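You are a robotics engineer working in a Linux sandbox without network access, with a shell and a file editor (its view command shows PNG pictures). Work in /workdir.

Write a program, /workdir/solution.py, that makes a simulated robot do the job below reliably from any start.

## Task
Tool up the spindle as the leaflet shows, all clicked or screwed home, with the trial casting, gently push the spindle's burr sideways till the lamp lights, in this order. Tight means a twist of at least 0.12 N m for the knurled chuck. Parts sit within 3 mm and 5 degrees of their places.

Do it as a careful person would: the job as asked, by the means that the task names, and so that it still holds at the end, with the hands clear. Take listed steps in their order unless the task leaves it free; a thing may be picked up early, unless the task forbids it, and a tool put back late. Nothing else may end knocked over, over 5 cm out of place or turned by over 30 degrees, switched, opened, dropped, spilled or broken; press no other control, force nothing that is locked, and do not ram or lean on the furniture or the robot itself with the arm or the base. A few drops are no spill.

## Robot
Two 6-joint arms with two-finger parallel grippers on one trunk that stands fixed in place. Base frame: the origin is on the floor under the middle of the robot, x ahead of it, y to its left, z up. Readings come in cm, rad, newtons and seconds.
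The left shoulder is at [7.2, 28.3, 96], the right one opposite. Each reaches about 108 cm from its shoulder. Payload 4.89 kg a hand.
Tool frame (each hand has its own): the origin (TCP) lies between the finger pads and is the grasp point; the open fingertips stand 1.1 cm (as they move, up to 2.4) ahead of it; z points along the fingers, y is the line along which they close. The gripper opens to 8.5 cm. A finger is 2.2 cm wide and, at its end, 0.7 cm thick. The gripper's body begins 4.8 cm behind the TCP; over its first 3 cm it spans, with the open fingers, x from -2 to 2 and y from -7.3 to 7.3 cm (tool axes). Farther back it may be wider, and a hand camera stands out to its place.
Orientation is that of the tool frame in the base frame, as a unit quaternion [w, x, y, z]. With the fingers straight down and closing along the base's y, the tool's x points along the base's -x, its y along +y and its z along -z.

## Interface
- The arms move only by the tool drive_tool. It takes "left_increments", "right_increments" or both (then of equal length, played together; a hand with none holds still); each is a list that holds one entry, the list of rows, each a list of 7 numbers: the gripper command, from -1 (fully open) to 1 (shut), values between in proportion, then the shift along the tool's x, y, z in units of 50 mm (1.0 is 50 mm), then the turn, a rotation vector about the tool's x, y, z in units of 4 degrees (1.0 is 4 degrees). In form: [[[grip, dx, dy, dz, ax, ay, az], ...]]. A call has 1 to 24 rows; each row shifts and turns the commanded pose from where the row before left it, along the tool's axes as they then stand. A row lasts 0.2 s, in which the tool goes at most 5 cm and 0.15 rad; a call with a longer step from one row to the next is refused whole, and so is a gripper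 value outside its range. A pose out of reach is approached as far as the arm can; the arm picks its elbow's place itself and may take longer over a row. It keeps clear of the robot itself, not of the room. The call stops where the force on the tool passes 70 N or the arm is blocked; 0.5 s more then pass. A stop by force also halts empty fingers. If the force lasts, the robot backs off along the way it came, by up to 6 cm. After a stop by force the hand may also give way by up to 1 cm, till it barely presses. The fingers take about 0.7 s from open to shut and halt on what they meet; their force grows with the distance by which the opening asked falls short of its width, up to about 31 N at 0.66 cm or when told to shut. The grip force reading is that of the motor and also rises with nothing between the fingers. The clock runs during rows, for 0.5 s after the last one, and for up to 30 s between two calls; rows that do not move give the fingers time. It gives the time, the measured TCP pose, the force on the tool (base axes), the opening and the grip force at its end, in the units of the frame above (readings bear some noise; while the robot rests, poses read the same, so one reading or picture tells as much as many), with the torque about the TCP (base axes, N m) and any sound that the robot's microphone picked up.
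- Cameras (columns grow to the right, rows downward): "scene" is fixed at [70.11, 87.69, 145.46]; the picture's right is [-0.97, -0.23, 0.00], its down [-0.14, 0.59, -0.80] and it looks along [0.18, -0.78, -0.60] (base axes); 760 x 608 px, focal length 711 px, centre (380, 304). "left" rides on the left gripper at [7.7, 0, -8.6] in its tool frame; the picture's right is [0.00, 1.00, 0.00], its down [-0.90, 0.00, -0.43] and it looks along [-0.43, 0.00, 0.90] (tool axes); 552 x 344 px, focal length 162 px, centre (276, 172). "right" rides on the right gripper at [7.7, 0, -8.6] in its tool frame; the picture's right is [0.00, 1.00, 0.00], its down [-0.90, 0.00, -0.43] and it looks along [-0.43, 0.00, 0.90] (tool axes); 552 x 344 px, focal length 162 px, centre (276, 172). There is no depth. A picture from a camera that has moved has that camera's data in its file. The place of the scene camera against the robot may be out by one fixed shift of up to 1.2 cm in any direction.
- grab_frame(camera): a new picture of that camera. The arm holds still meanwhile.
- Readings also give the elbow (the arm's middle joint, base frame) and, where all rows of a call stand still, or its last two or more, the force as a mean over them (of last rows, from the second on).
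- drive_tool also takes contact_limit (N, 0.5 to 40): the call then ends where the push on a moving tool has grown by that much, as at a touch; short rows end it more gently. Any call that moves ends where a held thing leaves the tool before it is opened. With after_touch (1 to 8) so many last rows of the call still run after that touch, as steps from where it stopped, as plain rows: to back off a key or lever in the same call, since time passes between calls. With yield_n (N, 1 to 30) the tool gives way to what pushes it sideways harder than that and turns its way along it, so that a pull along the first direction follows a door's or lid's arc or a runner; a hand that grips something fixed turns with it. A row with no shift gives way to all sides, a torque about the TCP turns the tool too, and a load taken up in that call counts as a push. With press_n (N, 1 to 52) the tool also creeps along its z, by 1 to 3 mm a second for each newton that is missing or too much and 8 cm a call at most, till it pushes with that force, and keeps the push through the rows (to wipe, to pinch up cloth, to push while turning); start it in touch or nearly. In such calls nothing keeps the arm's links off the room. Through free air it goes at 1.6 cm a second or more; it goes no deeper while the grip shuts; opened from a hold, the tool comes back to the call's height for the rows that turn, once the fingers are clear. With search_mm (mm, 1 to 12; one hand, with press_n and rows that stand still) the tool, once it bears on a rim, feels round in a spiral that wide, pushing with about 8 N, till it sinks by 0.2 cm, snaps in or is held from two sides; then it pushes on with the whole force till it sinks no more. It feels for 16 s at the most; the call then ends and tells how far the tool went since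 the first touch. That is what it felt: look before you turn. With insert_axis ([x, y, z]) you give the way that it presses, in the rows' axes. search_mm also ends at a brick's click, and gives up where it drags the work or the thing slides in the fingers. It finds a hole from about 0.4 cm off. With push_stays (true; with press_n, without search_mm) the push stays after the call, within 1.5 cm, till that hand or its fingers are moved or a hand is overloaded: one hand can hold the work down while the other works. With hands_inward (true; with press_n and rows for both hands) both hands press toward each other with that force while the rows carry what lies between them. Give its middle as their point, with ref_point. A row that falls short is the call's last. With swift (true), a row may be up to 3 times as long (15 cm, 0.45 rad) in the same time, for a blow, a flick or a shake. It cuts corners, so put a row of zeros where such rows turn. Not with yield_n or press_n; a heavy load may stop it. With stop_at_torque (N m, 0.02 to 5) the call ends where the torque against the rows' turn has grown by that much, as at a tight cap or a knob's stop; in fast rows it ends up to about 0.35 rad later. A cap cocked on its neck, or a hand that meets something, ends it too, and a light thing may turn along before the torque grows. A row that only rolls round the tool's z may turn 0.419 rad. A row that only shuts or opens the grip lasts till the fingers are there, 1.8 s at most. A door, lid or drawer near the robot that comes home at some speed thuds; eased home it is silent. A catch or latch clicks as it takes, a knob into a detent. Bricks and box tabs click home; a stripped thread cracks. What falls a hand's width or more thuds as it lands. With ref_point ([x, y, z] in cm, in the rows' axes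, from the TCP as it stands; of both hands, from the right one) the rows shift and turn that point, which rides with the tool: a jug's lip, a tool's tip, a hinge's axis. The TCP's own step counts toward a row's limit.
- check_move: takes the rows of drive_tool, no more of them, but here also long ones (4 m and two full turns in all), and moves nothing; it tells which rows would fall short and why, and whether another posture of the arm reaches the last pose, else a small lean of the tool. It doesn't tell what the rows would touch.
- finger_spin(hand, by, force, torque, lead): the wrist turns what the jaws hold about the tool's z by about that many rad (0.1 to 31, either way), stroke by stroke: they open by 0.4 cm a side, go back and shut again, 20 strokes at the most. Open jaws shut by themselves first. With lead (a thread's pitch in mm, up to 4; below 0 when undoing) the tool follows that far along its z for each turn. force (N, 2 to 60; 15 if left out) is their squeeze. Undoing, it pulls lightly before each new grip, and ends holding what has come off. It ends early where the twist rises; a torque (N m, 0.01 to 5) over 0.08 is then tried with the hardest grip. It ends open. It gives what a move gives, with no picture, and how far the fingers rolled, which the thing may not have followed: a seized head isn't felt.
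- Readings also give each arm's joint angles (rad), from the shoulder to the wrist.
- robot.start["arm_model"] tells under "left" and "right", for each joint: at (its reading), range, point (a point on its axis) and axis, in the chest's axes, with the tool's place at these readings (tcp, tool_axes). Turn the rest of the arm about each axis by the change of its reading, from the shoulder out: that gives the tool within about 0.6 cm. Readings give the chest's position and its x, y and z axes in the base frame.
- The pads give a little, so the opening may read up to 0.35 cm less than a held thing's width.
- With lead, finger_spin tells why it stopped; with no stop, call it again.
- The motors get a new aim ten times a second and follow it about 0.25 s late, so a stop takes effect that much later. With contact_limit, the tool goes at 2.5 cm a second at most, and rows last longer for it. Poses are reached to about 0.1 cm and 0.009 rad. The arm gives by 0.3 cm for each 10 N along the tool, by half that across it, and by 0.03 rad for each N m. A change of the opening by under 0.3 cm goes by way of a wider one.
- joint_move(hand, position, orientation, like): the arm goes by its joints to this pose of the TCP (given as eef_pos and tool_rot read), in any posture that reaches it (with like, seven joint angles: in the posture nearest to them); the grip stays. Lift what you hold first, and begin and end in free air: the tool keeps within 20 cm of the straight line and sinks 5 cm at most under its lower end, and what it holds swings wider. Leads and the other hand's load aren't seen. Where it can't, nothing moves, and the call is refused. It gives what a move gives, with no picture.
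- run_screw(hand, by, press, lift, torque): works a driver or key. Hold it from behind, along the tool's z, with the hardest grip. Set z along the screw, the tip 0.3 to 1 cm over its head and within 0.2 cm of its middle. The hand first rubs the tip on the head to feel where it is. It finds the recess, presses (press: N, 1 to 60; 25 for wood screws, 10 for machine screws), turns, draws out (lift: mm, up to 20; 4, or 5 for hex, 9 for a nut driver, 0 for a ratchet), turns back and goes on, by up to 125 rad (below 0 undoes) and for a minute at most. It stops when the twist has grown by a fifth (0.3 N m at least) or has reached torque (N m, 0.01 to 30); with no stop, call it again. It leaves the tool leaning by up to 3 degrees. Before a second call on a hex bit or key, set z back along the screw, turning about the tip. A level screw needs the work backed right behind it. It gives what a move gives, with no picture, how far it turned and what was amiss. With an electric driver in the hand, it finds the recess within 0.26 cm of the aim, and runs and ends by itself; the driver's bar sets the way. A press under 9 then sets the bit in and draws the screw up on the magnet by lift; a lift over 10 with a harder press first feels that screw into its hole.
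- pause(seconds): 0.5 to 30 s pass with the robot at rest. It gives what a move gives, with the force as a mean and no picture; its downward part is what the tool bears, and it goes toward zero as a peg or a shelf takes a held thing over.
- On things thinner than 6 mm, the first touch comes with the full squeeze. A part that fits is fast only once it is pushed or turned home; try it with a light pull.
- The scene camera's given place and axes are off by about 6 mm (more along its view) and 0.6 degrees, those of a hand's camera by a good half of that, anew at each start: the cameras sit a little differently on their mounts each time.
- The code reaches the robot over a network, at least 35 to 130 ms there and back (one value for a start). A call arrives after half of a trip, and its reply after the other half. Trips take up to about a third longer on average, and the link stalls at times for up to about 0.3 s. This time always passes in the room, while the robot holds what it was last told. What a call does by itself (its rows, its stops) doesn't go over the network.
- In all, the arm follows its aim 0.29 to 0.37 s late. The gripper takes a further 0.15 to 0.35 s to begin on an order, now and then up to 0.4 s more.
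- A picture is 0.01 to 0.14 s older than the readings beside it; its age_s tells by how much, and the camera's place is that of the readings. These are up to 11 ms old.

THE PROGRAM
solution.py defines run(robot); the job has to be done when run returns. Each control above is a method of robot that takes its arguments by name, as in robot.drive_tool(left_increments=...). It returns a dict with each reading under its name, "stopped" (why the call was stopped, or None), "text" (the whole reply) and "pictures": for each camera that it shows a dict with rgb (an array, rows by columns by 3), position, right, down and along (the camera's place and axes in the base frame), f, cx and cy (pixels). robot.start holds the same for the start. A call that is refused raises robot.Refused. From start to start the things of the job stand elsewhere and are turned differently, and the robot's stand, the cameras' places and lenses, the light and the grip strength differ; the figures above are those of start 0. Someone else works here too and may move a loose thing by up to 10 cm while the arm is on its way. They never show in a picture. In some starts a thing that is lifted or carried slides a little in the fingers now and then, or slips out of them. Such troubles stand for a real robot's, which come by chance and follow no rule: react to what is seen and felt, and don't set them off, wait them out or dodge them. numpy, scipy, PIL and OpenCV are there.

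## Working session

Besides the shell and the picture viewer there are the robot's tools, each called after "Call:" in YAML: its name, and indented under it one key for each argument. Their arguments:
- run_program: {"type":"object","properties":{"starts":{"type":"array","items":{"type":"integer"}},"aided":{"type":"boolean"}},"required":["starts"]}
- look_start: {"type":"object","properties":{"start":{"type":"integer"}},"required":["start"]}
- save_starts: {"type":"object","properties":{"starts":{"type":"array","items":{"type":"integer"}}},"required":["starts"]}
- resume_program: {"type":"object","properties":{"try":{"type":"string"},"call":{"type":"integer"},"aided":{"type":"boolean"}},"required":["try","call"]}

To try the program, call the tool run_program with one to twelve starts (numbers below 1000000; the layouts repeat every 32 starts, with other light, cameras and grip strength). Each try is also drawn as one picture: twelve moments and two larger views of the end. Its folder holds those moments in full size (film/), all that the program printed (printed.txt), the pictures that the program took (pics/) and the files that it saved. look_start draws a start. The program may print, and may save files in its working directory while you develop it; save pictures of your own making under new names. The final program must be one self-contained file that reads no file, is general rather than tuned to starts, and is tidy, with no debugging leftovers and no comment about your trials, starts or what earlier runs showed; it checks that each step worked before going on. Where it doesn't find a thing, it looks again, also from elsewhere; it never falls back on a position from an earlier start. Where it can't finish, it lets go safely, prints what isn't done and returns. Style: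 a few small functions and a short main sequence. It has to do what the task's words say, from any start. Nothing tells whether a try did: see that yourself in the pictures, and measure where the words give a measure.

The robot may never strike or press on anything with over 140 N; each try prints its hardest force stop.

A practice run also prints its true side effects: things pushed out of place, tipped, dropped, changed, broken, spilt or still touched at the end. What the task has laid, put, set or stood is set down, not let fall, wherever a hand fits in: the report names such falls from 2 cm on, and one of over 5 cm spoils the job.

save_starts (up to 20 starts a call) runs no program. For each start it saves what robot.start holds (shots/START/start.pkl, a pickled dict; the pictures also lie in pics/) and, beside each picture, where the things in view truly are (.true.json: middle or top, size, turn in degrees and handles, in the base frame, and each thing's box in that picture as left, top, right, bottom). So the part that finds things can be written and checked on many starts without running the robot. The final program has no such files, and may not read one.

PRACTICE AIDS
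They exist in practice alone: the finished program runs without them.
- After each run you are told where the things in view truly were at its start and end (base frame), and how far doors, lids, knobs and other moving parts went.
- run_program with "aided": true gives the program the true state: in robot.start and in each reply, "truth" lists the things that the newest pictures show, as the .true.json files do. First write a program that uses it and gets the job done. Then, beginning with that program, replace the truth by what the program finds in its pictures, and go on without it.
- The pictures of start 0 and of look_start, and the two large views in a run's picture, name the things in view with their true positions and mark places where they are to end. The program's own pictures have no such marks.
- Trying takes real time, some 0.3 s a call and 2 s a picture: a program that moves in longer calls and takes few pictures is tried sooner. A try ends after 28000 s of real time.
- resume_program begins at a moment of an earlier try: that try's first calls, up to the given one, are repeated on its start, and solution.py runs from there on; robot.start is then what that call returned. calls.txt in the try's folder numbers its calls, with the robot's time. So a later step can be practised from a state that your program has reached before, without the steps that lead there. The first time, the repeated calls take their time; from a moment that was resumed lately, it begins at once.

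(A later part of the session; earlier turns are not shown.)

```bash
cd /workdir && cat src/e_fit.py src/f_bench.py
```

```text
# ---------------------------------------------------------------- fitting outlines to edges

def circles(*profile, x=0.0, y=0.0):
    """Points on level circles (radius, height) about (x, y)."""
    return np.vstack([[x, y, height] + radius * level(np.arange(0, 360, 10)) for radius, height in profile])


# Convex solids whose outlines show as a step in a colour feature, between two heights.
Solid = namedtuple("Solid", "points feature low high", defaults=[-1, 99])
SOLIDS = {
    "spindle": [Solid(np.array(list(product((-11, 11), (-7, 7), (0, 1.4)))), "cool", 1.39),
                Solid(circles((3.35, 1.4), (3.35, 2)), "dark", 1, 1.5),
                Solid(circles((2.9, 8.9), (2.9, 9.9)), "green", 9.89),
                Solid(circles((0.96, 11), (0.96, 17.9)), "dark", 12.5, 17.5)],
    "block": [Solid(np.array(list(product((-6.5, 6.5), (-2, 2), (0, 1.8)))), "cool", 1.79)],
    "casting": [Solid(circles((0.97, 4.6), x=5), "dark")] + [
        Solid(np.vstack([circles((0.66, 1.52), x=x, y=y) for x in (-4.7, -0.41)]), "dark") for y in (-2, 2)],
    "boot": [Solid(circles((2.56, 0), (2.56, 1.4), (1.9, 2.0)), "dark"), Solid(circles((1.47, 2), (1.47, 3.2)), "dark")],
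    "ring": [Solid(circles((2.98, 0.95)), "cool"), Solid(circles((2.55, 0.95)), "warm")],
    "chuck": [Solid(circles((1.19, 0), (1.19, 1.2)), "dark"), Solid(circles((0.92, 1.2), (0.92, 3.12)), "dark"),
              Solid(circles((0.35, 3.15)), "black")],
    "burr": [Solid(circles(*((0.75 * np.sin(a), 3.95 + 0.75 * np.cos(a)) for a in np.linspace(0, np.pi, 13))), "dark"),
             Solid(circles((0.27, 0), (0.27, 3.3)), "dark")],
}
Edges = namedtuple("Edges", "points normals pixels weights")


def outline(view, solid, frame):
    """Evenly spaced points of a solid's outline in its own frame, their pixels and their outward normals."""
    pixels = view.project(frame.at(solid.points)).astype(np.float32)
    ring = cv2.convexHull(pixels, returnPoints=False).ravel()
    ring = np.r_[ring, ring[0]]
    sides = np.diff(pixels[ring], axis=0)
    way = np.r_[0, np.linalg.norm(sides, axis=1).cumsum()]
    marks = np.linspace(0, way[-1], int(np.clip(way[-1] / 1.5, 12, 160)) + 1)[:-1] + 1e-3
    points = np.column_stack([np.interp(marks, way, column) for column in solid.points[ring].T])
    return points, view.project(frame.at(points)), unit(sides[np.searchsorted(way, marks) - 1])[:, ::-1] * [1, -1]


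def edges(view, solids, frame, reach):
    """The outline's points that are in sight, each with the best edge within reach of it in the picture."""
    outlines = [outline(view, solid, frame) for solid in solids]
    steps, found = np.arange(-reach - 1.5, reach + 1.6, 0.5), []
    for solid, (points, pixels, normals) in zip(solids, outlines):
        across = pixels[:, None] + steps[:, None] * normals[:, None]
        fall = -2 * np.gradient(sample(getattr(view, solid.feature), across), axis=1)
        peak = np.argmax((fall * (1 - 0.4 * (steps / steps[-1]) ** 2))[:, 3:-3], axis=1) + 3
        strength = fall[np.arange(len(peak)), peak]
        near = np.maximum(fall - strength[:, None] / 2, 0) * (np.abs(steps - steps[peak, None]) < 1.6)
        offset = (near * steps).sum(axis=1) / (near.sum(axis=1) + 1e-9)
        shown = (sample(view.free, across[:, 3:-3]).min(axis=1) > 0.9) & (solid.low < points[:, 2]) & (points[:, 2] < solid.high)
        for other, (_, rim, outward) in zip(solids, outlines):
            if other is not solid and other.feature == solid.feature:
                shown &= ((pixels[:, None] - rim) * outward).sum(axis=2).max(axis=1) > 0
        found.append(Edges(points, normals, pixels + offset[:, None] * normals, np.clip(strength / 0.08, 0, 1)))
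        found[-1] = [column[shown] for column in found[-1]]
    return Edges(*map(np.concatenate, zip(*found)))


def fit(views, solids, place, leeway, reaches=(6, 3, 2)):
    """The steps, each within about its leeway, for which place(steps, view) -> (frame, camera mount) puts the
    outlines on the pictures' edges; and the share of the outlines that then lies on an edge."""
    def misses(scaled):
        for view, found in zip(views, seen):
            frame, mount = place(scaled * leeway, view)
            yield ((view.project(frame.at(found.points), mount) - found.pixels) * found.normals).sum(axis=1)

    def misfit(scaled):
        return np.r_[weights * 0.1 * reach * np.arcsinh(np.concatenate(list(misses(scaled))) / (0.1 * reach)), 0.4 * scaled]

    scaled = np.zeros(len(leeway))
    for reach in reaches:
        seen = [edges(view, solids, place(scaled * leeway, view)[0], reach) for view in views]
        weights = np.concatenate([found.weights for found in seen])
        scaled = least_squares(misfit, scaled, max_nfev=12).x
    close = np.abs(np.concatenate(list(misses(scaled)))) < 0.8
    return scaled * leeway, (weights * close).sum() / (len(close) + 10)


MIDDLE = {"block": 0, "casting": 0, "boot": 1.2, "ring": 0.55, "chuck": 1.4, "burr": 3.95}
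LEANS = {"block": (), "casting": (), "boot": (115, 180), "ring": (20,), "chuck": (98, 180), "burr": (50, 83)}
ON_BENCH = np.array([0.5, 0.5, 0, 0, 0, 0.05])
ANYHOW = np.array([0.5, 0.5, 0.5, 0.3, 0.3, 0.3])
Sighting = namedtuple("Sighting", "share frame")


def refined(name, views, frame, leeway, reaches=(4, 3, 2), axes=np.eye(3)):
    """Fit a thing to the views by shifting its middle along these axes and turning it about them."""
    def place(steps, _=None):
        middle, turn = frame.at(MIDDLE[name] * UP), turned(axes @ steps[3:])
        return Frame(middle + axes @ steps[:3] + turn @ (frame.p - middle), turn @ frame.axes), None

    steps, share = fit(views, SOLIDS[name], place, leeway, reaches)
    return Sighting(share, place(steps)[0])


def toppled(name, point):
    """Ways in which the part may lie or lean on a level face, with its middle over this point of it."""
    for lean, heading in product(LEANS[name], range(0, 360, 20)):
        axes = turned(np.radians(lean) * level(heading))
        lowest = min((solid.points @ axes[2]).min() for solid in SOLIDS[name])
        if lean < 180 or heading == 0:
            yield Frame(point - MIDDLE[name] * axes[:, 2] * [1, 1, 0] - lowest * UP, axes)


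def locate(name, views, roughs):
    """The best sighting of a thing at any of these rough places, standing or else toppled."""
    def nearest(frame):
        showing = [view for view in views if view.shows(frame.at(MIDDLE[name] * UP))]
        return sorted(showing, key=lambda view: np.linalg.norm(view.given.p - frame.p))[:4]

    places = [(rough, nearest(rough)) for rough in roughs if nearest(rough)]
    found = [Sighting(0, None)] + [refined(name, near, rough, ON_BENCH) for rough, near in places]
    for rough, near in places:
        if max(share for share, _ in found) < 0.6:
            tried = [refined(name, near, frame, ANYHOW * [1, 1, 0, 0, 0, 1]) for frame in toppled(name, rough.p)]
            found += [Sighting(share - 0.05, frame) for share, frame in tried]
            propped = [refined(name, near, frame, ANYHOW) for _, frame in sorted(tried, key=lambda one: -one.share)[:3]]
            found += [Sighting(share - 0.15, frame) for share, frame in propped if frame.axes[2, 2] < 0.97]
    return max(found, key=lambda sighting: sighting.share)


def calibrate(arm, views, spindle):
    """Find how the arm's camera sits on its mount, and the spindle's frame by this arm's readings."""
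    def place(steps, _=None):
        return spindle.nudged([steps[6], steps[7], 0, 0, 0, steps[8]]), arm.mount + steps[:6]

    for reaches in ((6, 4), (3, 2), (2, 2)):
        steps, share = fit(views, SOLIDS["spindle"], place, np.array([0.4] * 3 + [0.01] * 3 + [0.6, 0.6, 0.05]), reaches)
        spindle, arm.mount = place(steps)
    return spindle, share


# ---------------------------------------------------------------- moving about the bench

LENS = np.array([7.7, 0, -8.6])
HEADINGS = range(-180, 180, 10)
SCAN = {"right": [(74, -4), (73, -22), (73, -38), (96, -38), (96, -15)], "left": [(96, 10), (96, 32), (75, 34), (74, 16)]}


class Bench:
    """The two arms, and what is known of the things within their reach."""

    def __init__(self, robot):
        self.arms = [Arm(robot, "right"), Arm(robot, "left")]
        self.things, self.places, self.views, self.area = {}, {}, [], None
        self.loose, self.screwed = ["boot", "ring", "chuck", "burr", "casting"], 0.0
        self.shifts = cycle([0 * UP, *(7 * level(np.arange(0, 1000, 137)))])

    def under(self, point):
        """The point of the bench top or of the spindle's plate that lies under this one."""
        on_plate = (np.abs(self.things["spindle"].local(point)[:2]) < [11, 7]).all()
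        return np.r_[point[:2], BENCH_TOP + 1.4 * on_plate]

    def clearance(self, arm, pose, opening, handled=()):
        """The least gap between the arm and the room; below zero if the pose is out of reach.

        The fingers and their load may touch the handled things, and the fingertips the bench top.
        """
        tool = pose.frame
        links = arm.links(tool)
        if links is None:
            return -1.0
        elbow, end, inner, outer, _ = links
        tips, fingers, body = hand_spheres(opening)
        near = np.vstack([tips, fingers] + ([spheres(BULK[arm.load.name], arm.load.frame)] if arm.load else []))
        hand = np.vstack([near, body])
        centres = np.vstack([tool.at(hand[:, :3]), outer, inner, (inner + end) / 2, np.linspace(end, elbow, 5)])
        radii = np.r_[hand[:, 3], 6.5, 6.5, 6, 7.5, [5.5] * 4]
        gaps = [(centres[:, 2] - radii)[len(tips):] - BENCH_TOP + 0.5]
        for name, frame in self.things.items():
            gaps.append((distance(BULK[name], frame.local(centres)) - radii)[len(near) * (name in handled):])
        return np.concatenate(gaps).min()

    def route(self, arm, start, goal):
        """Poses that lead up, across and to above the goal, as low and as straight as is free; None if there are none."""
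        heights = np.arange(max(min(start.p[2], goal.p[2]), BENCH_TOP + 10), 117, 3)
        wound = arm.roll_between(start, goal) > 180
        for margin, long_way, pull, height in product((2, 0.8), (wound, not wound), (0, 12, 24), heights):
            high = [pose.at_height(max(height, pose.p[2])) for pose in (start, goal)]
            first, last = arm.above(start, height), arm.above(goal, height)
            near = [pose.shifted(pull * unit((arm.base - pose.p) * [1, 1, 0])) for pose in high]
            near = [pose._replace(tilt=0) if long_way else pose for pose in near]
            across = line(first, near[0]) + line(*near, long_way) + line(near[1], last)
            if all(self.clearance(arm, pose, arm.opening) > margin for pose in across[::-1]):
                return line(start, first) + across
        return None

    def kept_low(self, arm, poses, goal):
        """The same way at a carrying pace: as low over the bench as there is room, and high only at the spindle."""
        low, high = sorted([arm.frame.p[2], goal.p[2]])
        heights = []
        for pose in poses:
            tries = np.arange(high if np.linalg.norm((pose.p - arm.spindle.p)[:2]) < 14 else low, 117)
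            heights.append(next((z for z in tries if self.clearance(arm, pose.at_height(z), arm.opening) > 2), pose.p[2]))
        poses = [arm.pose, *map(Pose.at_height, poses, ndimage.maximum_filter1d(heights, 3))]
        return [pose for start, end in zip(poses, poses[1:]) for pose in line(start, end, step=2.1)]

    def travel(self, arm, goal):
        """Take the arm to this pose, with the other arm out of the way."""
        for other in self.arms:
            if other is not arm and np.linalg.norm(other.frame.p - other.rest.p) > 3:
                self.move(other, other.rest)
        self.move(arm, goal)

    def move(self, arm, goal):
        poses = self.route(arm, arm.pose, goal)
        if poses is None:
            raise Trouble(f"the {arm.side} arm has no free way")
        if arm.load:
            poses = self.kept_low(arm, poses, goal)
        arm.follow(poses)
        if not arm.stopped and poses[-1].p[2] > goal.p[2] + 0.5:
            arm.follow(line(arm.pose, poses[-1]) + line(poses[-1], goal), contact_limit=8)
        if arm.stopped or np.linalg.norm(arm.frame.p - goal.p) > 2:
            raise Trouble(f"the {arm.side} arm did not arrive ({arm.stopped})")

    def viewpoint(self, arm, point, heading, ahead, aside, heights, tilts):
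        """The first free pose whose camera has the point so far ahead of it and to its left; None if none is."""
        for height, tilt in product(heights, tilts):
            pose = Pose(np.zeros(3), heading, tilt)
            pose = pose.shifted(point - ahead * level(heading) - aside * level(heading + 90) + height * UP - pose.frame.at(LENS))
            if self.clearance(arm, pose, 0) > 3:
                return pose
        return None

    def view_from(self, arm, poses):
        """Take a picture from the first of these poses to which there is a way."""
        for pose in filter(None, poses):
            if self.route(arm, arm.pose, pose):
                self.travel(arm, pose)
                self.views.append(arm.look())
                return


def first_look(bench, shift):
    """Find the big things from high above, looking again from elsewhere while one is missing."""
    for arm in bench.arms[::-1]:
        arm.follow(line(arm.pose, arm.rest))
    for x, aside in ((76, 5), (72, 17), (72, -7)):
        for arm in bench.arms:
            for y in (-28, -2):
                arm.follow(line(arm.pose, Pose(np.array([x, y * arm.inward + aside + shift[1], 107]), 180, -12)))
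                bench.views.append(arm.look())
            arm.follow(line(arm.pose, arm.rest))
        bench.area, bench.things = bench_area(bench.views), {}
        for name in ("spindle", "casting", "leaflet"):
            for frame in spots(name, bench.views, bench.area, bench.things)[:1]:
                bench.things[name] = frame
        if len(bench.things) == 3:
            break
    if "spindle" not in bench.things:
        raise Trouble("the spindle was not found")


def circle_spindle(bench, arm):
    """Look at the spindle from sides as far apart as the arm's reach allows, and calibrate its camera on it."""
    foot = bench.things["spindle"].p
    outward = bearing(foot - arm.base)
    for turn, ahead, aside in ((-35, 8, 3), (-35, 2, -8), (-90, 5, 6), (90, 5, -6), (35, 2, 8), (35, 8, -3)):
        headings = sorted(HEADINGS, key=lambda heading: abs(wrap(heading - outward - turn)))
        bench.view_from(arm, (bench.viewpoint(arm, foot, heading, ahead, aside, (31, 35), (35, 45)) for heading in headings))
    spindle, share = calibrate(arm, [view for view in bench.views if view.arm is arm], bench.things["spindle"])
    if share < 0.35:
        raise Trouble("the spindle does not show clearly")
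    arm.spindle = bench.things["spindle"] = spindle


def scan(bench, arm, shift):
    """Look down on the arm's half of the bench."""
    for x, y in SCAN[arm.side]:
        poses = [bench.viewpoint(arm, [x, y, BENCH_TOP] + shift, heading, 4, 0, (26, 32, 38), (20, 35, 50)) for heading in HEADINGS]
        bench.view_from(arm, sorted(filter(None, poses), key=lambda p: arm.roll_between(arm.pose, p) + 18 * p.p[2] + 3 * p.tilt))


def place_things(bench, names):
    """Find these things in the latest views; one that does not show counts as being where it was last seen."""
    known = {name: frame for name, frame in bench.things.items() if name not in names}
    for name in (name for name in PATTERNS if name in names):
        roughs = [spot._replace(p=bench.under(spot.p)) for spot in spots(name, bench.views, bench.area, known)]
        share, frame = locate(name, bench.views, roughs)
        if share > 0.42:
            known[name] = frame
    bench.things.update(known)


def look_around(bench):
    """Find the loose things, each time from other places; at first, the spindle and the other big things too."""
    bench.views, shift = [], next(bench.shifts)
    at_first = any(arm.spindle is None for arm in bench.arms)
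    if at_first:
        first_look(bench, shift)
    distant = len(bench.views)
    for arm in bench.arms:
        if at_first:
            circle_spindle(bench, arm)
        scan(bench, arm, shift)
    del bench.views[:distant]
    place_things(bench, bench.loose + ([] if "block" in bench.things else ["block"]))
```

```bash
cd /workdir && cat src/g_job.py; cat dev/log.py; cat dev/dig.py; cat dev/lamps.py
```

```text
# ---------------------------------------------------------------- picking things up

# How a thing is held: its width there, the heights over its foot of the grip and of the pads' lowest corner, and the
# leans of the hand against its axis, best first.
Grip = namedtuple("Grip", "width height floor leans")
GRIPS = {
    "boot": Grip(5.15, 0.7, 0.17, (45, 37, -45, -65, -75)),
    "ring": Grip(5.8, 0.62, 0.17, (45, 37, -45)),
    "chuck": Grip(1.86, 2.3, 1.5, (45, 35, 25, 55, 65, 75, -45, -60, -75, -90)),
    "burr": Grip(1.62, 3.95, 2.35, (10, 0, 20, 45, 60, 75, -20, -45, -60, -75, -90)),
    "casting": Grip(4.1, 2.9, 1.8, (0, 10, 20, -10, -20, 30)),
}
# Heights on the spindle: where a part's foot first meets it, and where the foot is put.
ENTRY = {"boot": 18.9, "ring": 18.9, "chuck": 18.9, "burr": 21.1}
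SEAT = {"boot": 9.9, "ring": 9.9, "chuck": 18.5, "burr": 19.3}
Load = namedtuple("Load", "name frame")
Grasp = namedtuple("Grasp", "heading lean depth slack")


def off_floor(bench, pose, opening):
    """The pose, raised as far as keeps the fingertips off what lies under them."""
    tips = pose.frame.at([[x, 0, finger_reach(opening)] for x in (-1.1, 1.1)])
    return pose.shifted(max(0, *(bench.under(tip)[2] + 0.15 - tip[2] for tip in tips)) * UP)


def grip_pose(bench, name, frame, grasp):
    """The pose that has the thing as deep in the pads as its shape and the bench top allow."""
    grip, axis = GRIPS[name], frame.axes[:, 2]
    tilt = wrap(grasp.lean - np.degrees(np.arctan2(axis @ level(grasp.heading), axis[2])))
    pose = Pose(frame.at([5 * (name == "casting"), 0, grip.height]), grasp.heading, tilt)
    room, slant = grip.height - grip.floor, np.abs(level(grasp.lean)[:2])
    from_tip, from_side = np.maximum(room * slant, min(1.1, room / slant.sum()))
    inward = [np.sign(grasp.lean) * (1.1 - from_side), 0, min(from_tip, grasp.depth) - finger_reach(grip.width)]
    return off_floor(bench, pose.shifted(pose.frame.axes @ inward), grip.width)


def holding(held, foot, heading):
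    """The pose that holds a thing upright with its foot at this point."""
    pose = Pose(foot, heading, np.degrees(np.arctan2(held.axes[0, 2], -held.axes[2, 2])))
    return pose.shifted(-pose.frame.axes @ held.p)


def fitting_heading(bench, arm, load, start):
    """The heading at which the arm, coming from this pose, best puts the part on the spindle; None if there is none."""
    feet = arm.spindle.at(np.outer([SEAT[load.name], ENTRY[load.name] + 10], UP))
    for heading in sorted(HEADINGS, key=lambda heading: abs(wrap(heading - start.heading))):
        poses = (holding(load.frame, foot, heading + swing) for foot in feet for swing in (-8, 8))
        if all(bench.clearance(arm, pose, 7, ["spindle", *SEAT]) > 1 and arm.roll_between(start, pose) < 200 for pose in poses):
            return heading
    return None


def grip_headings(name, frame):
    if name == "casting":
        return [bearing(frame.axes[:, 0]) + side for side in (-90, 90)]
    if abs(frame.axes[2, 2]) < 0.97:
        return [bearing(frame.axes[:, 2]) + side for side in (0, 180)]
    return HEADINGS


def room_above(bench, arm, pose, opening, name):
    """The hand's least gap to other things as it comes down on this one."""
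    return min(bench.clearance(arm, pose.shifted(lift * UP), opening, [name]) for lift in (0, 3, 6.5))


def free_grasps(bench, name, depth, slack):
    """The arms and grasps that touch nothing else, best first."""
    frame, options = bench.things[name], []
    for arm, (rank, lean), heading in product(bench.arms, enumerate(GRIPS[name].leans), grip_headings(name, frame)):
        grasp = Grasp(heading, lean, depth, slack)
        pose = grip_pose(bench, name, frame, grasp)
        gap = room_above(bench, arm, pose, GRIPS[name].width + slack, name)
        if gap > 0.05:
            strain = np.linalg.norm(pose.p - arm.base) / 30 + abs(wrap(heading - bearing(pose.p - arm.base))) / 200
            options.append((0.3 * rank + 1.5 / min(gap, 2.5) + strain, arm, grasp))
    return [option[1:] for option in sorted(options, key=lambda option: option[0])]


def placing(load, place):
    """The pose that has the load lying at this place."""
    return pose_of(place.carry(load.frame.inverse()))


def best_grasp(bench, name):
    """The best arm and grasp that can both fetch the thing and bring it where it belongs; None if there is none."""
    frame = bench.things[name]
    for depth, slack in ((2, 1.8), (0.7, 1.4), (0.35, 1.0)):
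        for arm, grasp in free_grasps(bench, name, depth, slack):
            pose = grip_pose(bench, name, frame, grasp)
            load = Load(name, pose.frame.relative(frame))
            if name == "casting":
                fits = room_above(bench, arm, placing(load, bench.places.get(name, frame)), 5, name) > 0
            else:
                fits = fitting_heading(bench, arm, load, pose) is not None
            if fits and bench.route(arm, arm.pose, pose.shifted(6 * UP)):
                return arm, grasp
    return None


def holds(arm):
    """Whether the load is still in the fingers; where the boot or the ring was, they may have shut on the spindle."""
    return arm.load is not None and arm.opening > (2.3 if arm.load.name in ("boot", "ring") else 0.3)


def check_grip(arm):
    if abs(arm.opening - GRIPS[arm.load.name].width) > 0.45:
        raise Trouble(f"the {arm.load.name} is not in the fingers as it should be")


def lower(arm, pose):
    """Go to a pose near things, stopping at a touch."""
    arm.follow(line(arm.pose, pose, step=0.5), contact_limit=4)
    if arm.stopped:
        raise Trouble(f"the {arm.side} hand touched something")


def rise(arm, height):
    arm.follow(line(arm.pose, arm.above(arm.pose, BENCH_TOP + height), step=2))


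def pick(bench, name):
    """Take the thing off the bench, looking at it on the way down, and tell which arm holds it."""
    if name not in bench.things:
        raise Trouble(f"the {name} was not found")
    choice = best_grasp(bench, name)
    if choice is None:
        if name != "casting":
            nudge(bench, name)
        raise Trouble(f"no hand can take the {name} as it lies")
    arm, grasp = choice
    bench.travel(arm, grip_pose(bench, name, bench.things[name], grasp).shifted(6 * UP))
    arm.jaws(GRIPS[name].width + grasp.slack)
    frame = bench.things.pop(name)
    for height in (3, 0.6, 0):
        share, frame = refined(name, [arm.look()], frame, ON_BENCH, (6, 3, 2))
        if share < 0.35:
            raise Trouble(f"the {name} is not where it was")
        pose = grip_pose(bench, name, frame, grasp).shifted(height * UP)
        lower(arm, pose) if height else arm.settle(pose)
    if name != "casting" or name not in bench.places:
        bench.places[name] = frame
    arm.jaws(0)
    arm.load = Load(name, arm.frame.relative(frame))
    check_grip(arm)
    arm.follow(line(arm.pose, arm.pose.shifted(4 * UP), step=2.1))
    check_grip(arm)
    inspect_load(arm)
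    return arm


def inspect_load(arm):
    """See how the thing sits in the fingers: where it was gripped, unless it has clearly slid."""
    name, views, frame = arm.load.name, [arm.look()], arm.frame.carry(arm.load.frame)
    axes = standing(frame.p, arm.pose.heading).axes
    kept = refined(name, views, frame, np.array([0.1, 0.1, 0, 0.03 * (name == "burr"), 0, 0]), (4, 2, 2), axes)
    slid = refined(name, views, frame, np.array([0.4, 0.1, 0.4, 0.05, 0.15, 0.02]), (10, 6, 3, 2), axes)
    arm.load = Load(name, arm.frame.relative((slid if slid.share > kept.share + 0.25 else kept).frame))


def creep(arm, force, **how):
    """Press the held thing down till it snaps in or sinks no further."""
    before, arm.heard = np.inf, ""
    while "snap" not in arm.heard and arm.frame.p[2] < before - 0.1 and not arm.stopped:
        before = arm.frame.p[2]
        arm.press(force, -UP, 10, **how)


def let_go(arm):
    arm.load = None
    arm.jaws(arm.opening + 1.8)


def set_down(bench, arm):
    """Put the held thing where it was taken from, and let go once the bench bears it."""
    name, place = arm.load.name, bench.places[arm.load.name]
    lifted = np.linalg.norm(arm.frame.p - placing(arm.load, place).p) > 1
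    if lifted:
        bench.travel(arm, placing(arm.load, place).shifted(5 * UP))
    if lifted and holds(arm):
        inspect_load(arm)
        arm.follow(line(arm.pose, placing(arm.load, place).shifted(1.5 * UP), step=0.5), contact_limit=3)
        arm.hold_still()
        for force in (3, 14) if name == "casting" else (2,):
            creep(arm, force)
    if not holds(arm):
        raise Trouble(f"the {name} has left the hand")
    bench.things[name] = place
    let_go(arm)
    rise(arm, 14)


def stroke(bench, name, way, turn, tilt, aside):
    """The poses in which the shut fingertips come down behind a part and push it this way."""
    frame = bench.things[name]
    middle, shape = frame.at(MIDDLE[name] * UP), frame.at(np.vstack([solid.points for solid in SOLIDS[name]]))
    lane = shape[np.abs((shape - middle) @ level(way + 90) - aside) < 2]
    behind = ((lane - middle) @ level(way)).min() - 1.8 - 2 * np.sin(np.radians(tilt)) * (turn == 180)
    pose = Pose(bench.under(middle) + aside * level(way + 90), way + turn, tilt)
    pose = pose.shifted(-pose.frame.axes[:, 2] * finger_reach(0) + (0.25 + 1.1 * np.sin(np.radians(tilt))) * UP)
    start, end = (pose.shifted(along * level(way)) for along in (behind, behind + 9))
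    return [start.shifted(6.5 * UP), start.shifted(3 * UP), start, *line(start, end, step=1.5)]


def openness(bench, name, point):
    """How well a part at this point is clear of other things and of the bench's edge, and within reach."""
    gap = min(distance(BULK[other], frame.local(point)) for other, frame in bench.things.items() if other != name)
    edge = np.linalg.norm(MAP[~bench.area] - point, axis=1).min()
    reach = min(np.linalg.norm(point - arm.base) for arm in bench.arms)
    return min(gap, 7) + min(edge, 14) - max(reach - 82, 0) / 2


def nudge(bench, name):
    """Push a part that no hand can take as it lies out into the open."""
    middle, axis = bench.things[name].at(MIDDLE[name] * UP), bench.things[name].axes[:, 2]
    others = [(BULK[other], frame) for other, frame in bench.things.items() if other != name]
    gaps = {way: np.min([distance(bulk, frame.local(middle + np.outer(range(8), level(way)))) for bulk, frame in others], axis=0)
            for way in HEADINGS}
    ways = [way for way in HEADINGS if gaps[way].min() > min(gaps[way][0], 1.5) - 0.25]
    ways.sort(key=lambda way: abs(axis @ level(way)) - openness(bench, name, middle + 7 * level(way)))
    for way, tilt, turn, aside, arm in product(ways, (0, 25, 50), (90, -90, 0, 180), (0, 0.7, -0.7), bench.arms):
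        poses = stroke(bench, name, way, turn, tilt, aside)
        if all(bench.clearance(arm, pose, 0, [name]) > 0.12 for pose in poses) and bench.route(arm, arm.pose, poses[0]):
            bench.travel(arm, poses[0])
            arm.jaws(0)
            arm.settle(poses[1])
            lower(arm, poses[2])
            lower(arm, poses[-1])
            return


# ---------------------------------------------------------------- the steps of the job

def foot_height(arm):
    return arm.frame.carry(arm.load.frame).p[2] - BENCH_TOP


def touch_down(arm, heading, offset, **how):
    """Let the held part down on the spindle, so far off its axis, and tell how low its foot gets."""
    clear = ENTRY[arm.load.name] + 1.5
    for _ in range(20):
        if foot_height(arm) < clear:
            arm.press(4, UP, 6)
    for height in (clear + 0.4, clear):
        arm.settle(holding(arm.load.frame, arm.spindle.at(height * UP) + offset, heading))
    check_grip(arm)
    creep(arm, 4, **how)
    check_grip(arm)
    return foot_height(arm)


def feel_around(heading):
    """Where to try a part: on the spindle's axis first, then a little to each side."""
    return [0 * UP, *(0.22 * level(heading + np.arange(0, 360, 60))), 0.45 * level(heading), -0.45 * level(heading), 0 * UP]


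def click_home(arm, heading):
    name = arm.load.name
    how, offsets = ({}, feel_around(heading)) if name == "burr" else ({"yield_n": 1.5}, feel_around(heading)[:3])
    for offset in offsets:
        if touch_down(arm, heading, offset, **how) < ENTRY[name] - 0.5:
            for force in (7, 10):
                if "snap" not in arm.heard:
                    creep(arm, force, **how)
        if "snap" in arm.heard:
            return
    raise Trouble(f"the {name} did not click home")


def seat_on_thread(arm, heading):
    """Feel the rim of the thread with the held chuck, then find where the chuck sinks in below that."""
    rim = touch_down(arm, heading, 0.45 * level(heading + 90))
    for offset in feel_around(heading):
        height = touch_down(arm, heading, offset)
        if height < rim - 0.25:
            return
        rim = max(rim, height)
    raise Trouble("the chuck did not find its thread")


def put_on(bench, name):
    """Take a part to the spindle, seat it and let go."""
    arm = pick(bench, name)
    heading = fitting_heading(bench, arm, arm.load, arm.pose)
    if heading is None:
        raise Trouble(f"the {name} cannot be brought to the spindle as it is held")
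    bench.travel(arm, holding(arm.load.frame, arm.spindle.at((ENTRY[name] + 3) * UP), heading))
    check_grip(arm)
    (seat_on_thread if name == "chuck" else click_home)(arm, heading)
    let_go(arm)
    rise(arm, 29)
    bench.loose.remove(name)
    bench.things[name] = standing(arm.spindle.at(SEAT[name] * UP))


def screw_on(bench, name):
    """Seat the chuck, take it from above by its knurl and turn it tight."""
    if name in bench.loose:
        put_on(bench, name)
    options = [(arm, Pose(arm.spindle.at(20.6 * UP), heading, 0)) for arm in bench.arms for heading in HEADINGS]
    options = [(arm, pose) for arm, pose in options if bench.clearance(arm, pose.shifted(6 * UP), 4.5) > 1]
    arm, pose = min(options, key=lambda o: np.linalg.norm(o[1].p - o[0].base) + abs(wrap(o[1].heading - 180)) / 20)
    bench.travel(arm, pose.shifted(6 * UP))
    arm.jaws(4.2)
    arm.settle(pose.shifted(3 * UP))
    arm.settle(pose)
    arm.jaws(0)
    seated = arm.opening > 2.15
    for _ in range(3 * seated):
        bench.screwed += arm.call("finger_spin", hand=arm.side, by=20, force=15, torque=0.18, lead=1.25)["fingers rolled"]
        if arm.stopped:
            break
    tight = "twist" in str(arm.stopped) and bench.screwed > 12
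    arm.jaws(4.2)
    rise(arm, 29)
    if not seated:
        bench.loose.append(name)
        del bench.things[name]
    if not tight:
        raise Trouble("the chuck did not screw home")


def lamp_is_lit(arm):
    """Whether the lamp is both bright and green."""
    view = arm.look()
    pixels = view.project(arm.spindle.at([7.4, -0.8, 3.6] + circles(*((r / 10, 0) for r in range(1, 10)))))
    return np.percentile(sample(view.green, pixels) * (sample(view.dark, pixels) < 0.2), 97) > 0.06


def pushing(arm, heading, gap):
    """The pose that has the held casting's long edge this far short of the burr's ball."""
    pose = holding(arm.load.frame, np.zeros(3), heading)
    boss = pose.frame.carry(arm.load.frame).at([5, 0, 0.6])
    return pose.shifted(arm.spindle.at(23.3 * UP) - (5.8 + gap) * level(heading) - boss)


def push_burr(bench, name):
    """Push the burr sideways with the casting's edge, towards the lamp, until that lights."""
    arm = pick(bench, name)
    to_lamp = bearing(arm.spindle.axes[:, 0])
    for heading in sorted(HEADINGS, key=lambda heading: abs(wrap(heading - to_lamp))):
        if bench.clearance(arm, pushing(arm, heading, 5), 4) > 2.2 and bench.route(arm, arm.pose, pushing(arm, heading, 5)):
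            break
    bench.travel(arm, pushing(arm, heading, 5))
    check_grip(arm)
    inspect_load(arm)
    lower(arm, pushing(arm, heading, 0.8))
    for force in (4, 4, 5, 7):
        arm.press(force, level(heading), 12)
        if (lit := lamp_is_lit(arm)) or not holds(arm):
            break
    arm.follow(line(arm.pose, pushing(arm, heading, 5), step=1))
    if not lit:
        raise Trouble("the lamp did not light")


def put_back(bench, name):
    """See that the casting lies where it was taken from."""
    for arm in bench.arms:
        if arm.load:
            return set_down(bench, arm)
    if name in bench.things:
        shift, turn = bench.places[name].relative(bench.things[name])
        if np.linalg.norm(shift) < 2.5 and turn[0, 0] > 0.96 and turn[2, 2] > 0.96:
            return None
    return set_down(bench, pick(bench, name))


def empty_hands(bench):
    """Put down whatever is held, and lift the hands clear."""
    for arm in bench.arms:
        arm.hold_still()
        if holds(arm):
            set_down(bench, arm)
        elif arm.load:
            let_go(arm)
        rise(arm, 29)
        arm.jaws(0)


def insist(bench, step, name):
    """Do a step; after any trouble, empty the hands, look around and begin it anew."""
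    for attempt in range(ATTEMPTS):
        try:
            if attempt:
                empty_hands(bench)
            if attempt or not bench.things:
                look_around(bench)
            return step(bench, name)
        except Trouble:
            if attempt == ATTEMPTS - 1:
                raise


def run(robot):
    bench = Bench(robot)
    to_do = [("click the boot home", put_on, "boot"),
             ("click the ring home", put_on, "ring"),
             ("screw the chuck tight", screw_on, "chuck"),
             ("click the burr home", put_on, "burr"),
             ("push the burr till the lamp lights", push_burr, "casting"),
             ("put the casting back", put_back, "casting")]
    try:
        while to_do:
            insist(bench, *to_do[0][1:])
            del to_do[0]
    except Trouble as trouble:
        print(f"Not done, because {trouble}: {', '.join(words for words, *_ in to_do)}.")
    with suppress(Trouble):
        empty_hands(bench)
        for arm in bench.arms:
            bench.move(arm, arm.rest)


# ======== development logging
import time as _time, traceback as _tb
import builtins as _b, pickle as _pk
_F = open('log.txt', 'w'); _LOOKS = []
def print(*a, **k):
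    _b.print(*a, file=_F, flush=True)
    if str(a[0]).startswith(('TROUBLE', 'Not', 'Done', 'Trace')): _b.print(f'#{_C[0]}', *a)
np.set_printoptions(precision=2, suppress=True, linewidth=220)
_N = dict(boot='rubber boot', ring='clamp ring', chuck='knurled chuck', burr='round burr', casting='trial casting', spindle='test spindle')
_H = dict(boot=1.6, ring=0.55, chuck=1.58, burr=2.37, casting=2.3, spindle=5.45)
_T, _C = {}, [0]
def _err(name, frame):
    t = _T.get(_N.get(name))
    if t is None or frame is None: return 'no truth'
    return f"err {frame.at(_H[name] * UP) - t['centre']} tilt est {np.degrees(np.arccos(np.clip(frame.axes[2, 2], -1, 1))):.1f} true {t.get('tilt')}"
_plain_call = Arm.call
def _trouble(self, *a): Exception.__init__(self, *a); print('TROUBLE', str(a[0])[:110])
Trouble.__init__ = _trouble
def _call(self, control, **arguments):
    r = _plain_call(self, control, **arguments); _C[0] += 1
    extra = [l for l in r['text'].split('\n') if not l.startswith(("left_", "right_", "chest", "t:", "right joints", "left joints"))]
    how = ' '.join(f'{k[:5]}={v}' for k, v in arguments.items() if k in ('press_n', 'yield_n', 'search_mm', 'contact_limit', 'by', 'torque'))
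    if self.load or extra or how:
        n = len(arguments.get(self.side + '_increments', [[]])[0])
        foot = '' if not self.load else f"foot {self.frame.carry(self.load.frame).p - self.spindle.p}"
        print(f"  #{_C[0]} t{r['t']:.1f} {self.side[0]} {control[:5]}{n} {how or ''} p{self.frame.p} h{self.pose.heading:.0f} t{self.pose.tilt:.0f} F{self.force} w{self.opening} {foot}", ' / '.join(extra))
    return r
def _look(self):
    r = self.robot.grab_frame(camera=self.side); _C[0] += 1
    _T.clear(); _T.update({t['name']: t for t in r.get('truth') or []})
    _ALL.update(_T)
    if self.load:
        t = _T.get(_N[self.load.name])
        if t: print(f"  #{_C[0]} look: held {self.load.name} true-spindle {np.array(t['centre']) - _S[0] if _S[0] is not None else ''} tilt {t.get('tilt')} in tool {self.frame.local(np.array(t['centre']))}")
    elif self.spindle is not None and np.linalg.norm((self.frame.p - self.spindle.p)[:2]) < 4:
        print(f"  #{_C[0]} look:", [(k, t['centre'], t.get('tilt')) for k, t in _T.items() if np.linalg.norm((np.array(t['centre']) - self.spindle.p)[:2]) < 3 and 'gimbal' not in k], [t['now'] for t in _T.values() if 'now' in t])
    if 'test spindle' in _T: _S[0] = np.array(_T['test spindle']['centre']) * [1, 1, 0] + 74 * UP
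    pic = r["pictures"][self.side]
    _LOOKS.append(dict(call=_C[0], side=self.side, frame=tuple(self.frame), opening=self.opening, mount=self.mount.copy(), colour=self.bench_colour,
                       load=self.load and (self.load.name, tuple(self.load.frame)), spindle=self.spindle and tuple(self.spindle), truth=dict(_T),
                       position=list(pic['position']), by=_tb.extract_stack()[-2].name))
    return View(self, pic)
_S, _ALL = [None], {}
Arm.call, Arm.look = _call, _look
def _wrap(fname, after):
    f = globals()[fname]
    def g(*a, **k):
        r = f(*a, **k); after(r, *a, **k); return r
    globals()[fname] = g
_wrap('refined', lambda r, name, views, *a, **k: len(views) == 1 and _tb.extract_stack()[-3].name in ('pick', 'inspect_load') and print(f"  #{_C[0]} fit {name} share {r.share:.2f}", _err(name, r.frame)))
_wrap('calibrate', lambda r, arm, *a: print('calib', arm.side, round(r[1], 2), r[0].p - (_S[0] if _S[0] is not None else 0), arm.mount * [1, 1, 1, 57, 57, 57]))
_wrap('locate', lambda r, name, *a: print('locate', name, round(r.share, 2), r.frame and r.frame.p, r.frame and r.frame.axes[:, 2], 'true', _ALL.get(_N.get(name), {}).get('centre'), _ALL.get(_N.get(name), {}).get('tilt')))
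_wrap('best_grasp', lambda r, bench, name: r and print(f'#{_C[0]} grasp', name, r[0].side, round(r[1].heading), r[1].lean, r[1].depth))
_wrap('nudge', lambda r, bench, name: print(f'#{_C[0]} nudged', name))
_wrap('rise', lambda r, arm, h: _tb.extract_stack()[-3].name in ('put_on', 'screw_on') and arm.look())
_wrap('check_grip', lambda r, arm: _tb.extract_stack()[-3].name == 'put_on' and arm.look())
_run = run
def run(robot):
    try: _run(robot)
    except Exception: print(_tb.format_exc())
    _pk.dump(_LOOKS, open('looks.pkl', 'wb'))
import sys,re,numpy as np
for d in sys.argv[1:]:
    print('==',d); out=[]; last=None
    for l in open(d+'/log.txt'):
        if m:=re.match(r'#(\d+) grasp (\w+) (\w+) (\S+) (\S+ \S+)',l): out.append(f"\n #{m[1]} {m[2]} {m[3][0]} h{float(m[4]):.0f} l{m[5]}:"); last=None
        elif m:=re.search(r'#(\d+) look: held.* tilt (\S+) in tool \[(.*)\]',l):
            p=np.array(m[3].split(),float)
            if last is not None and np.linalg.norm(p-last)>0.25: out.append(f"SLID#{m[1]}{np.round(p-last,1)} tilt{m[2]}")
            elif last is None: out.append(f"held{np.round(p,1)} tilt{m[2]}")
            last=p
        elif l.startswith('TROUBLE'): out.append(l.strip())
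        elif 'heard' in l or 'stopped' in l or 'rolled' in l:
            out.append(l.split()[0]+' '+' '.join(re.findall(r'(?:heard|stopped|rolled): [^/\n]{1,32}',l)).strip())
    print(' '.join(out).replace('heard: ','').replace('stopped: the twist at the wrist rose to t','tight')[1:])
from looks import *
S=lib('abcdefg'); ims=[]
for run in sys.argv[1:]:
    L=[l for l in looks(S,run) if l['by']=='lamp_is_lit']
    if not L: continue
    l=L[-1]; v=l['view'](); c=v.project(v.arm.spindle.at([7.4,-0.8,3.6])).astype(int)
    im=cv2.resize(np.pad(v.raw,((60,60),(60,60),(0,0)))[c[1]+60-25:c[1]+60+55,c[0]+60-40:c[0]+60+40],None,fx=2.5,fy=2.5,interpolation=cv2.INTER_CUBIC)
    cv2.putText(im,run.split('start')[-1]+' x%d'%len(L),(4,16),0,0.55,(255,255,0),2); ims.append(im)
sheet(ims,6)
```

```bash
cd /workdir && python dev/dig.py runs/039_start46 runs/039_start86 runs/039_start95 runs/039_start90 runs/039_start42; cd dev && python lamps.py ../runs/039_start* ; ls -la v.png
```

```text
== runs/039_start46
 #59 boot r h0 l37 2: held[-0.3  0.   0.9] tilt0 #87 snap 
 #90 ring r h10 l45 2: held[-1.  -0.   1.6] tilt0 #117 snap 
 #120 chuck r h20 l45 2: TROUBLE the chuck is not in the fingers as it should be #131  
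 #158 chuck r h-60 l55 2: held[-0.6 -0.   2.7] tilt97 #197 rolled: 18.675 #198 rolled: 6.283  tight 
 #201 burr r h30 l10 2: held[-0.4 -0.   2.4] tilt0 #214  TROUBLE the right arm did not arrive (stopped in row 9 (right hand): the held thing left the tool; the commanded pose 
 #240 burr r h34 l60 2: held[-1.1 -0.   2.5] tilt82 TROUBLE the burr did not click home SLID#335[-0.  -0.1 -0.7] tilt104 
 #368 burr r h35 l60 2: held[-0.9 -0.1  2.8] tilt82 #393 snap 
 #396 casting l h76 l0 2: held[-0.   5.   1.6] tilt0 SLID#411[-0.2  0.1  0.1] tilt2
== runs/039_start86
 #58 boot l h-40 l37 2: held[-0.2  0.   1. ] tilt0 #84 snap 
 #87 ring r h30 l37 2: TROUBLE the ring is not where it was 
 #120 ring r h60 l45 2: held[-0.8 -0.   1.6] tilt0 #147 snap 
 #150 chuck r h30 l45 2: held[-1.2 -0.   2.3] tilt0 #185 rolled: 17.977 #186 rolled: 6.72  tight 
 #189 burr r h20 l10 2: held[-0.4  0.   2.4] tilt0 #210 snap 
 #213 casting l h38 l0 2: held[-0.1  5.1  1.9] tilt1 #227  TROUBLE the left arm did not arrive (stopped in row 2 (left hand): the held thing left the tool; the commanded pose is 
 #254 casting l h19 l0 2: held[-0.1 -5.   1.8] tilt1 SLID#269[0.  0.1 0.6] tilt3
== runs/039_start95
 #59 boot r h20 l45 2: held[-0.1 -0.   1. ] tilt0 #87 snap 
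 #90 ring l h-50 l45 2: held[-0.8  0.   1.6] tilt0 #116 snap 
 #119 chuck r h-20 l35 2: held[-0.9  0.   2.4] tilt0 #158 rolled: 18.675 #159 rolled: 6.301  tight 
 #162 burr r h30 l10 2: held[-0.3  0.1  2.3] tilt3 #182 snap 
 #185 casting l h72 l0 2: held[-0.1  5.   1.8] tilt1 #206  TROUBLE the left arm did not arrive (stopped in row 9 (left hand): the held thing left the tool; the commanded pose is 
 #234 casting l h-28 l0 2: #245  TROUBLE the casting is not in the fingers as it should be 
 #272 casting l h-27 l0 2: held[-0.1 -5.   1.9] tilt2
== runs/039_start90
 #59 boot r h30 l45 2: held[-0. -0.  1.] tilt0 #85 snap 
 #88 ring r h30 l37 2: held[-0.9  0.   1.6] tilt0 #101  TROUBLE the right arm did not arrive (stopped in row 13 (right hand): the held thing left the tool; the commanded pose 
 #129 ring r h30 l37 2: held[-0.9  0.   1.6] tilt0 SLID#147[-0.4 -0.   0.6] tilt1 #156 snap 
 #159 chuck r h20 l45 2: held[-1.   0.   2.3] tilt0 SLID#174[-0.2  0.   0.2] tilt3 #194 rolled: 18.675 #195 rolled: 6.318  tight 
 #198 burr l h-70 l45 2: held[-1.1  0.   2.3] tilt2 #218 snap 
 #221 casting l h63 l0 2: held[-0.1 -5.   1.7] tilt0 SLID#238[-0.  -0.   0.5] tilt3 SLID#246[-0.   0.   0.3] tilt3
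== runs/039_start42
 #59 boot l h-40 l45 2: held[-0.1  0.   1. ] tilt1 #86 snap 
 #89 ring l h-60 l45 2: held[-0.8 -0.   1.7] tilt0 SLID#105[-0.2  0.  -0.1] tilt0 #119 pop #138 snap 
 #141 chuck r h20 l45 2: held[-1.1  0.1  2.3] tilt1 #179 rolled: 18.5 #180 rolled: 6.301  tight 
 #183 burr l h-50 l10 2: held[-0.3  0.   2.4] tilt0 #202 snap 
 #205 casting l h77 l0 2: TROUBLE the casting is not where it was 
 #238 casting l h74 l0 2: held[ 0.  -5.   1.8] tilt0 SLID#253[0.  0.  0.9] tilt3 SLID#260[0.1 0.1 0.5] tilt3
-rw-r--r-- 1 agent agent 464116 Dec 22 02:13 v.png
```

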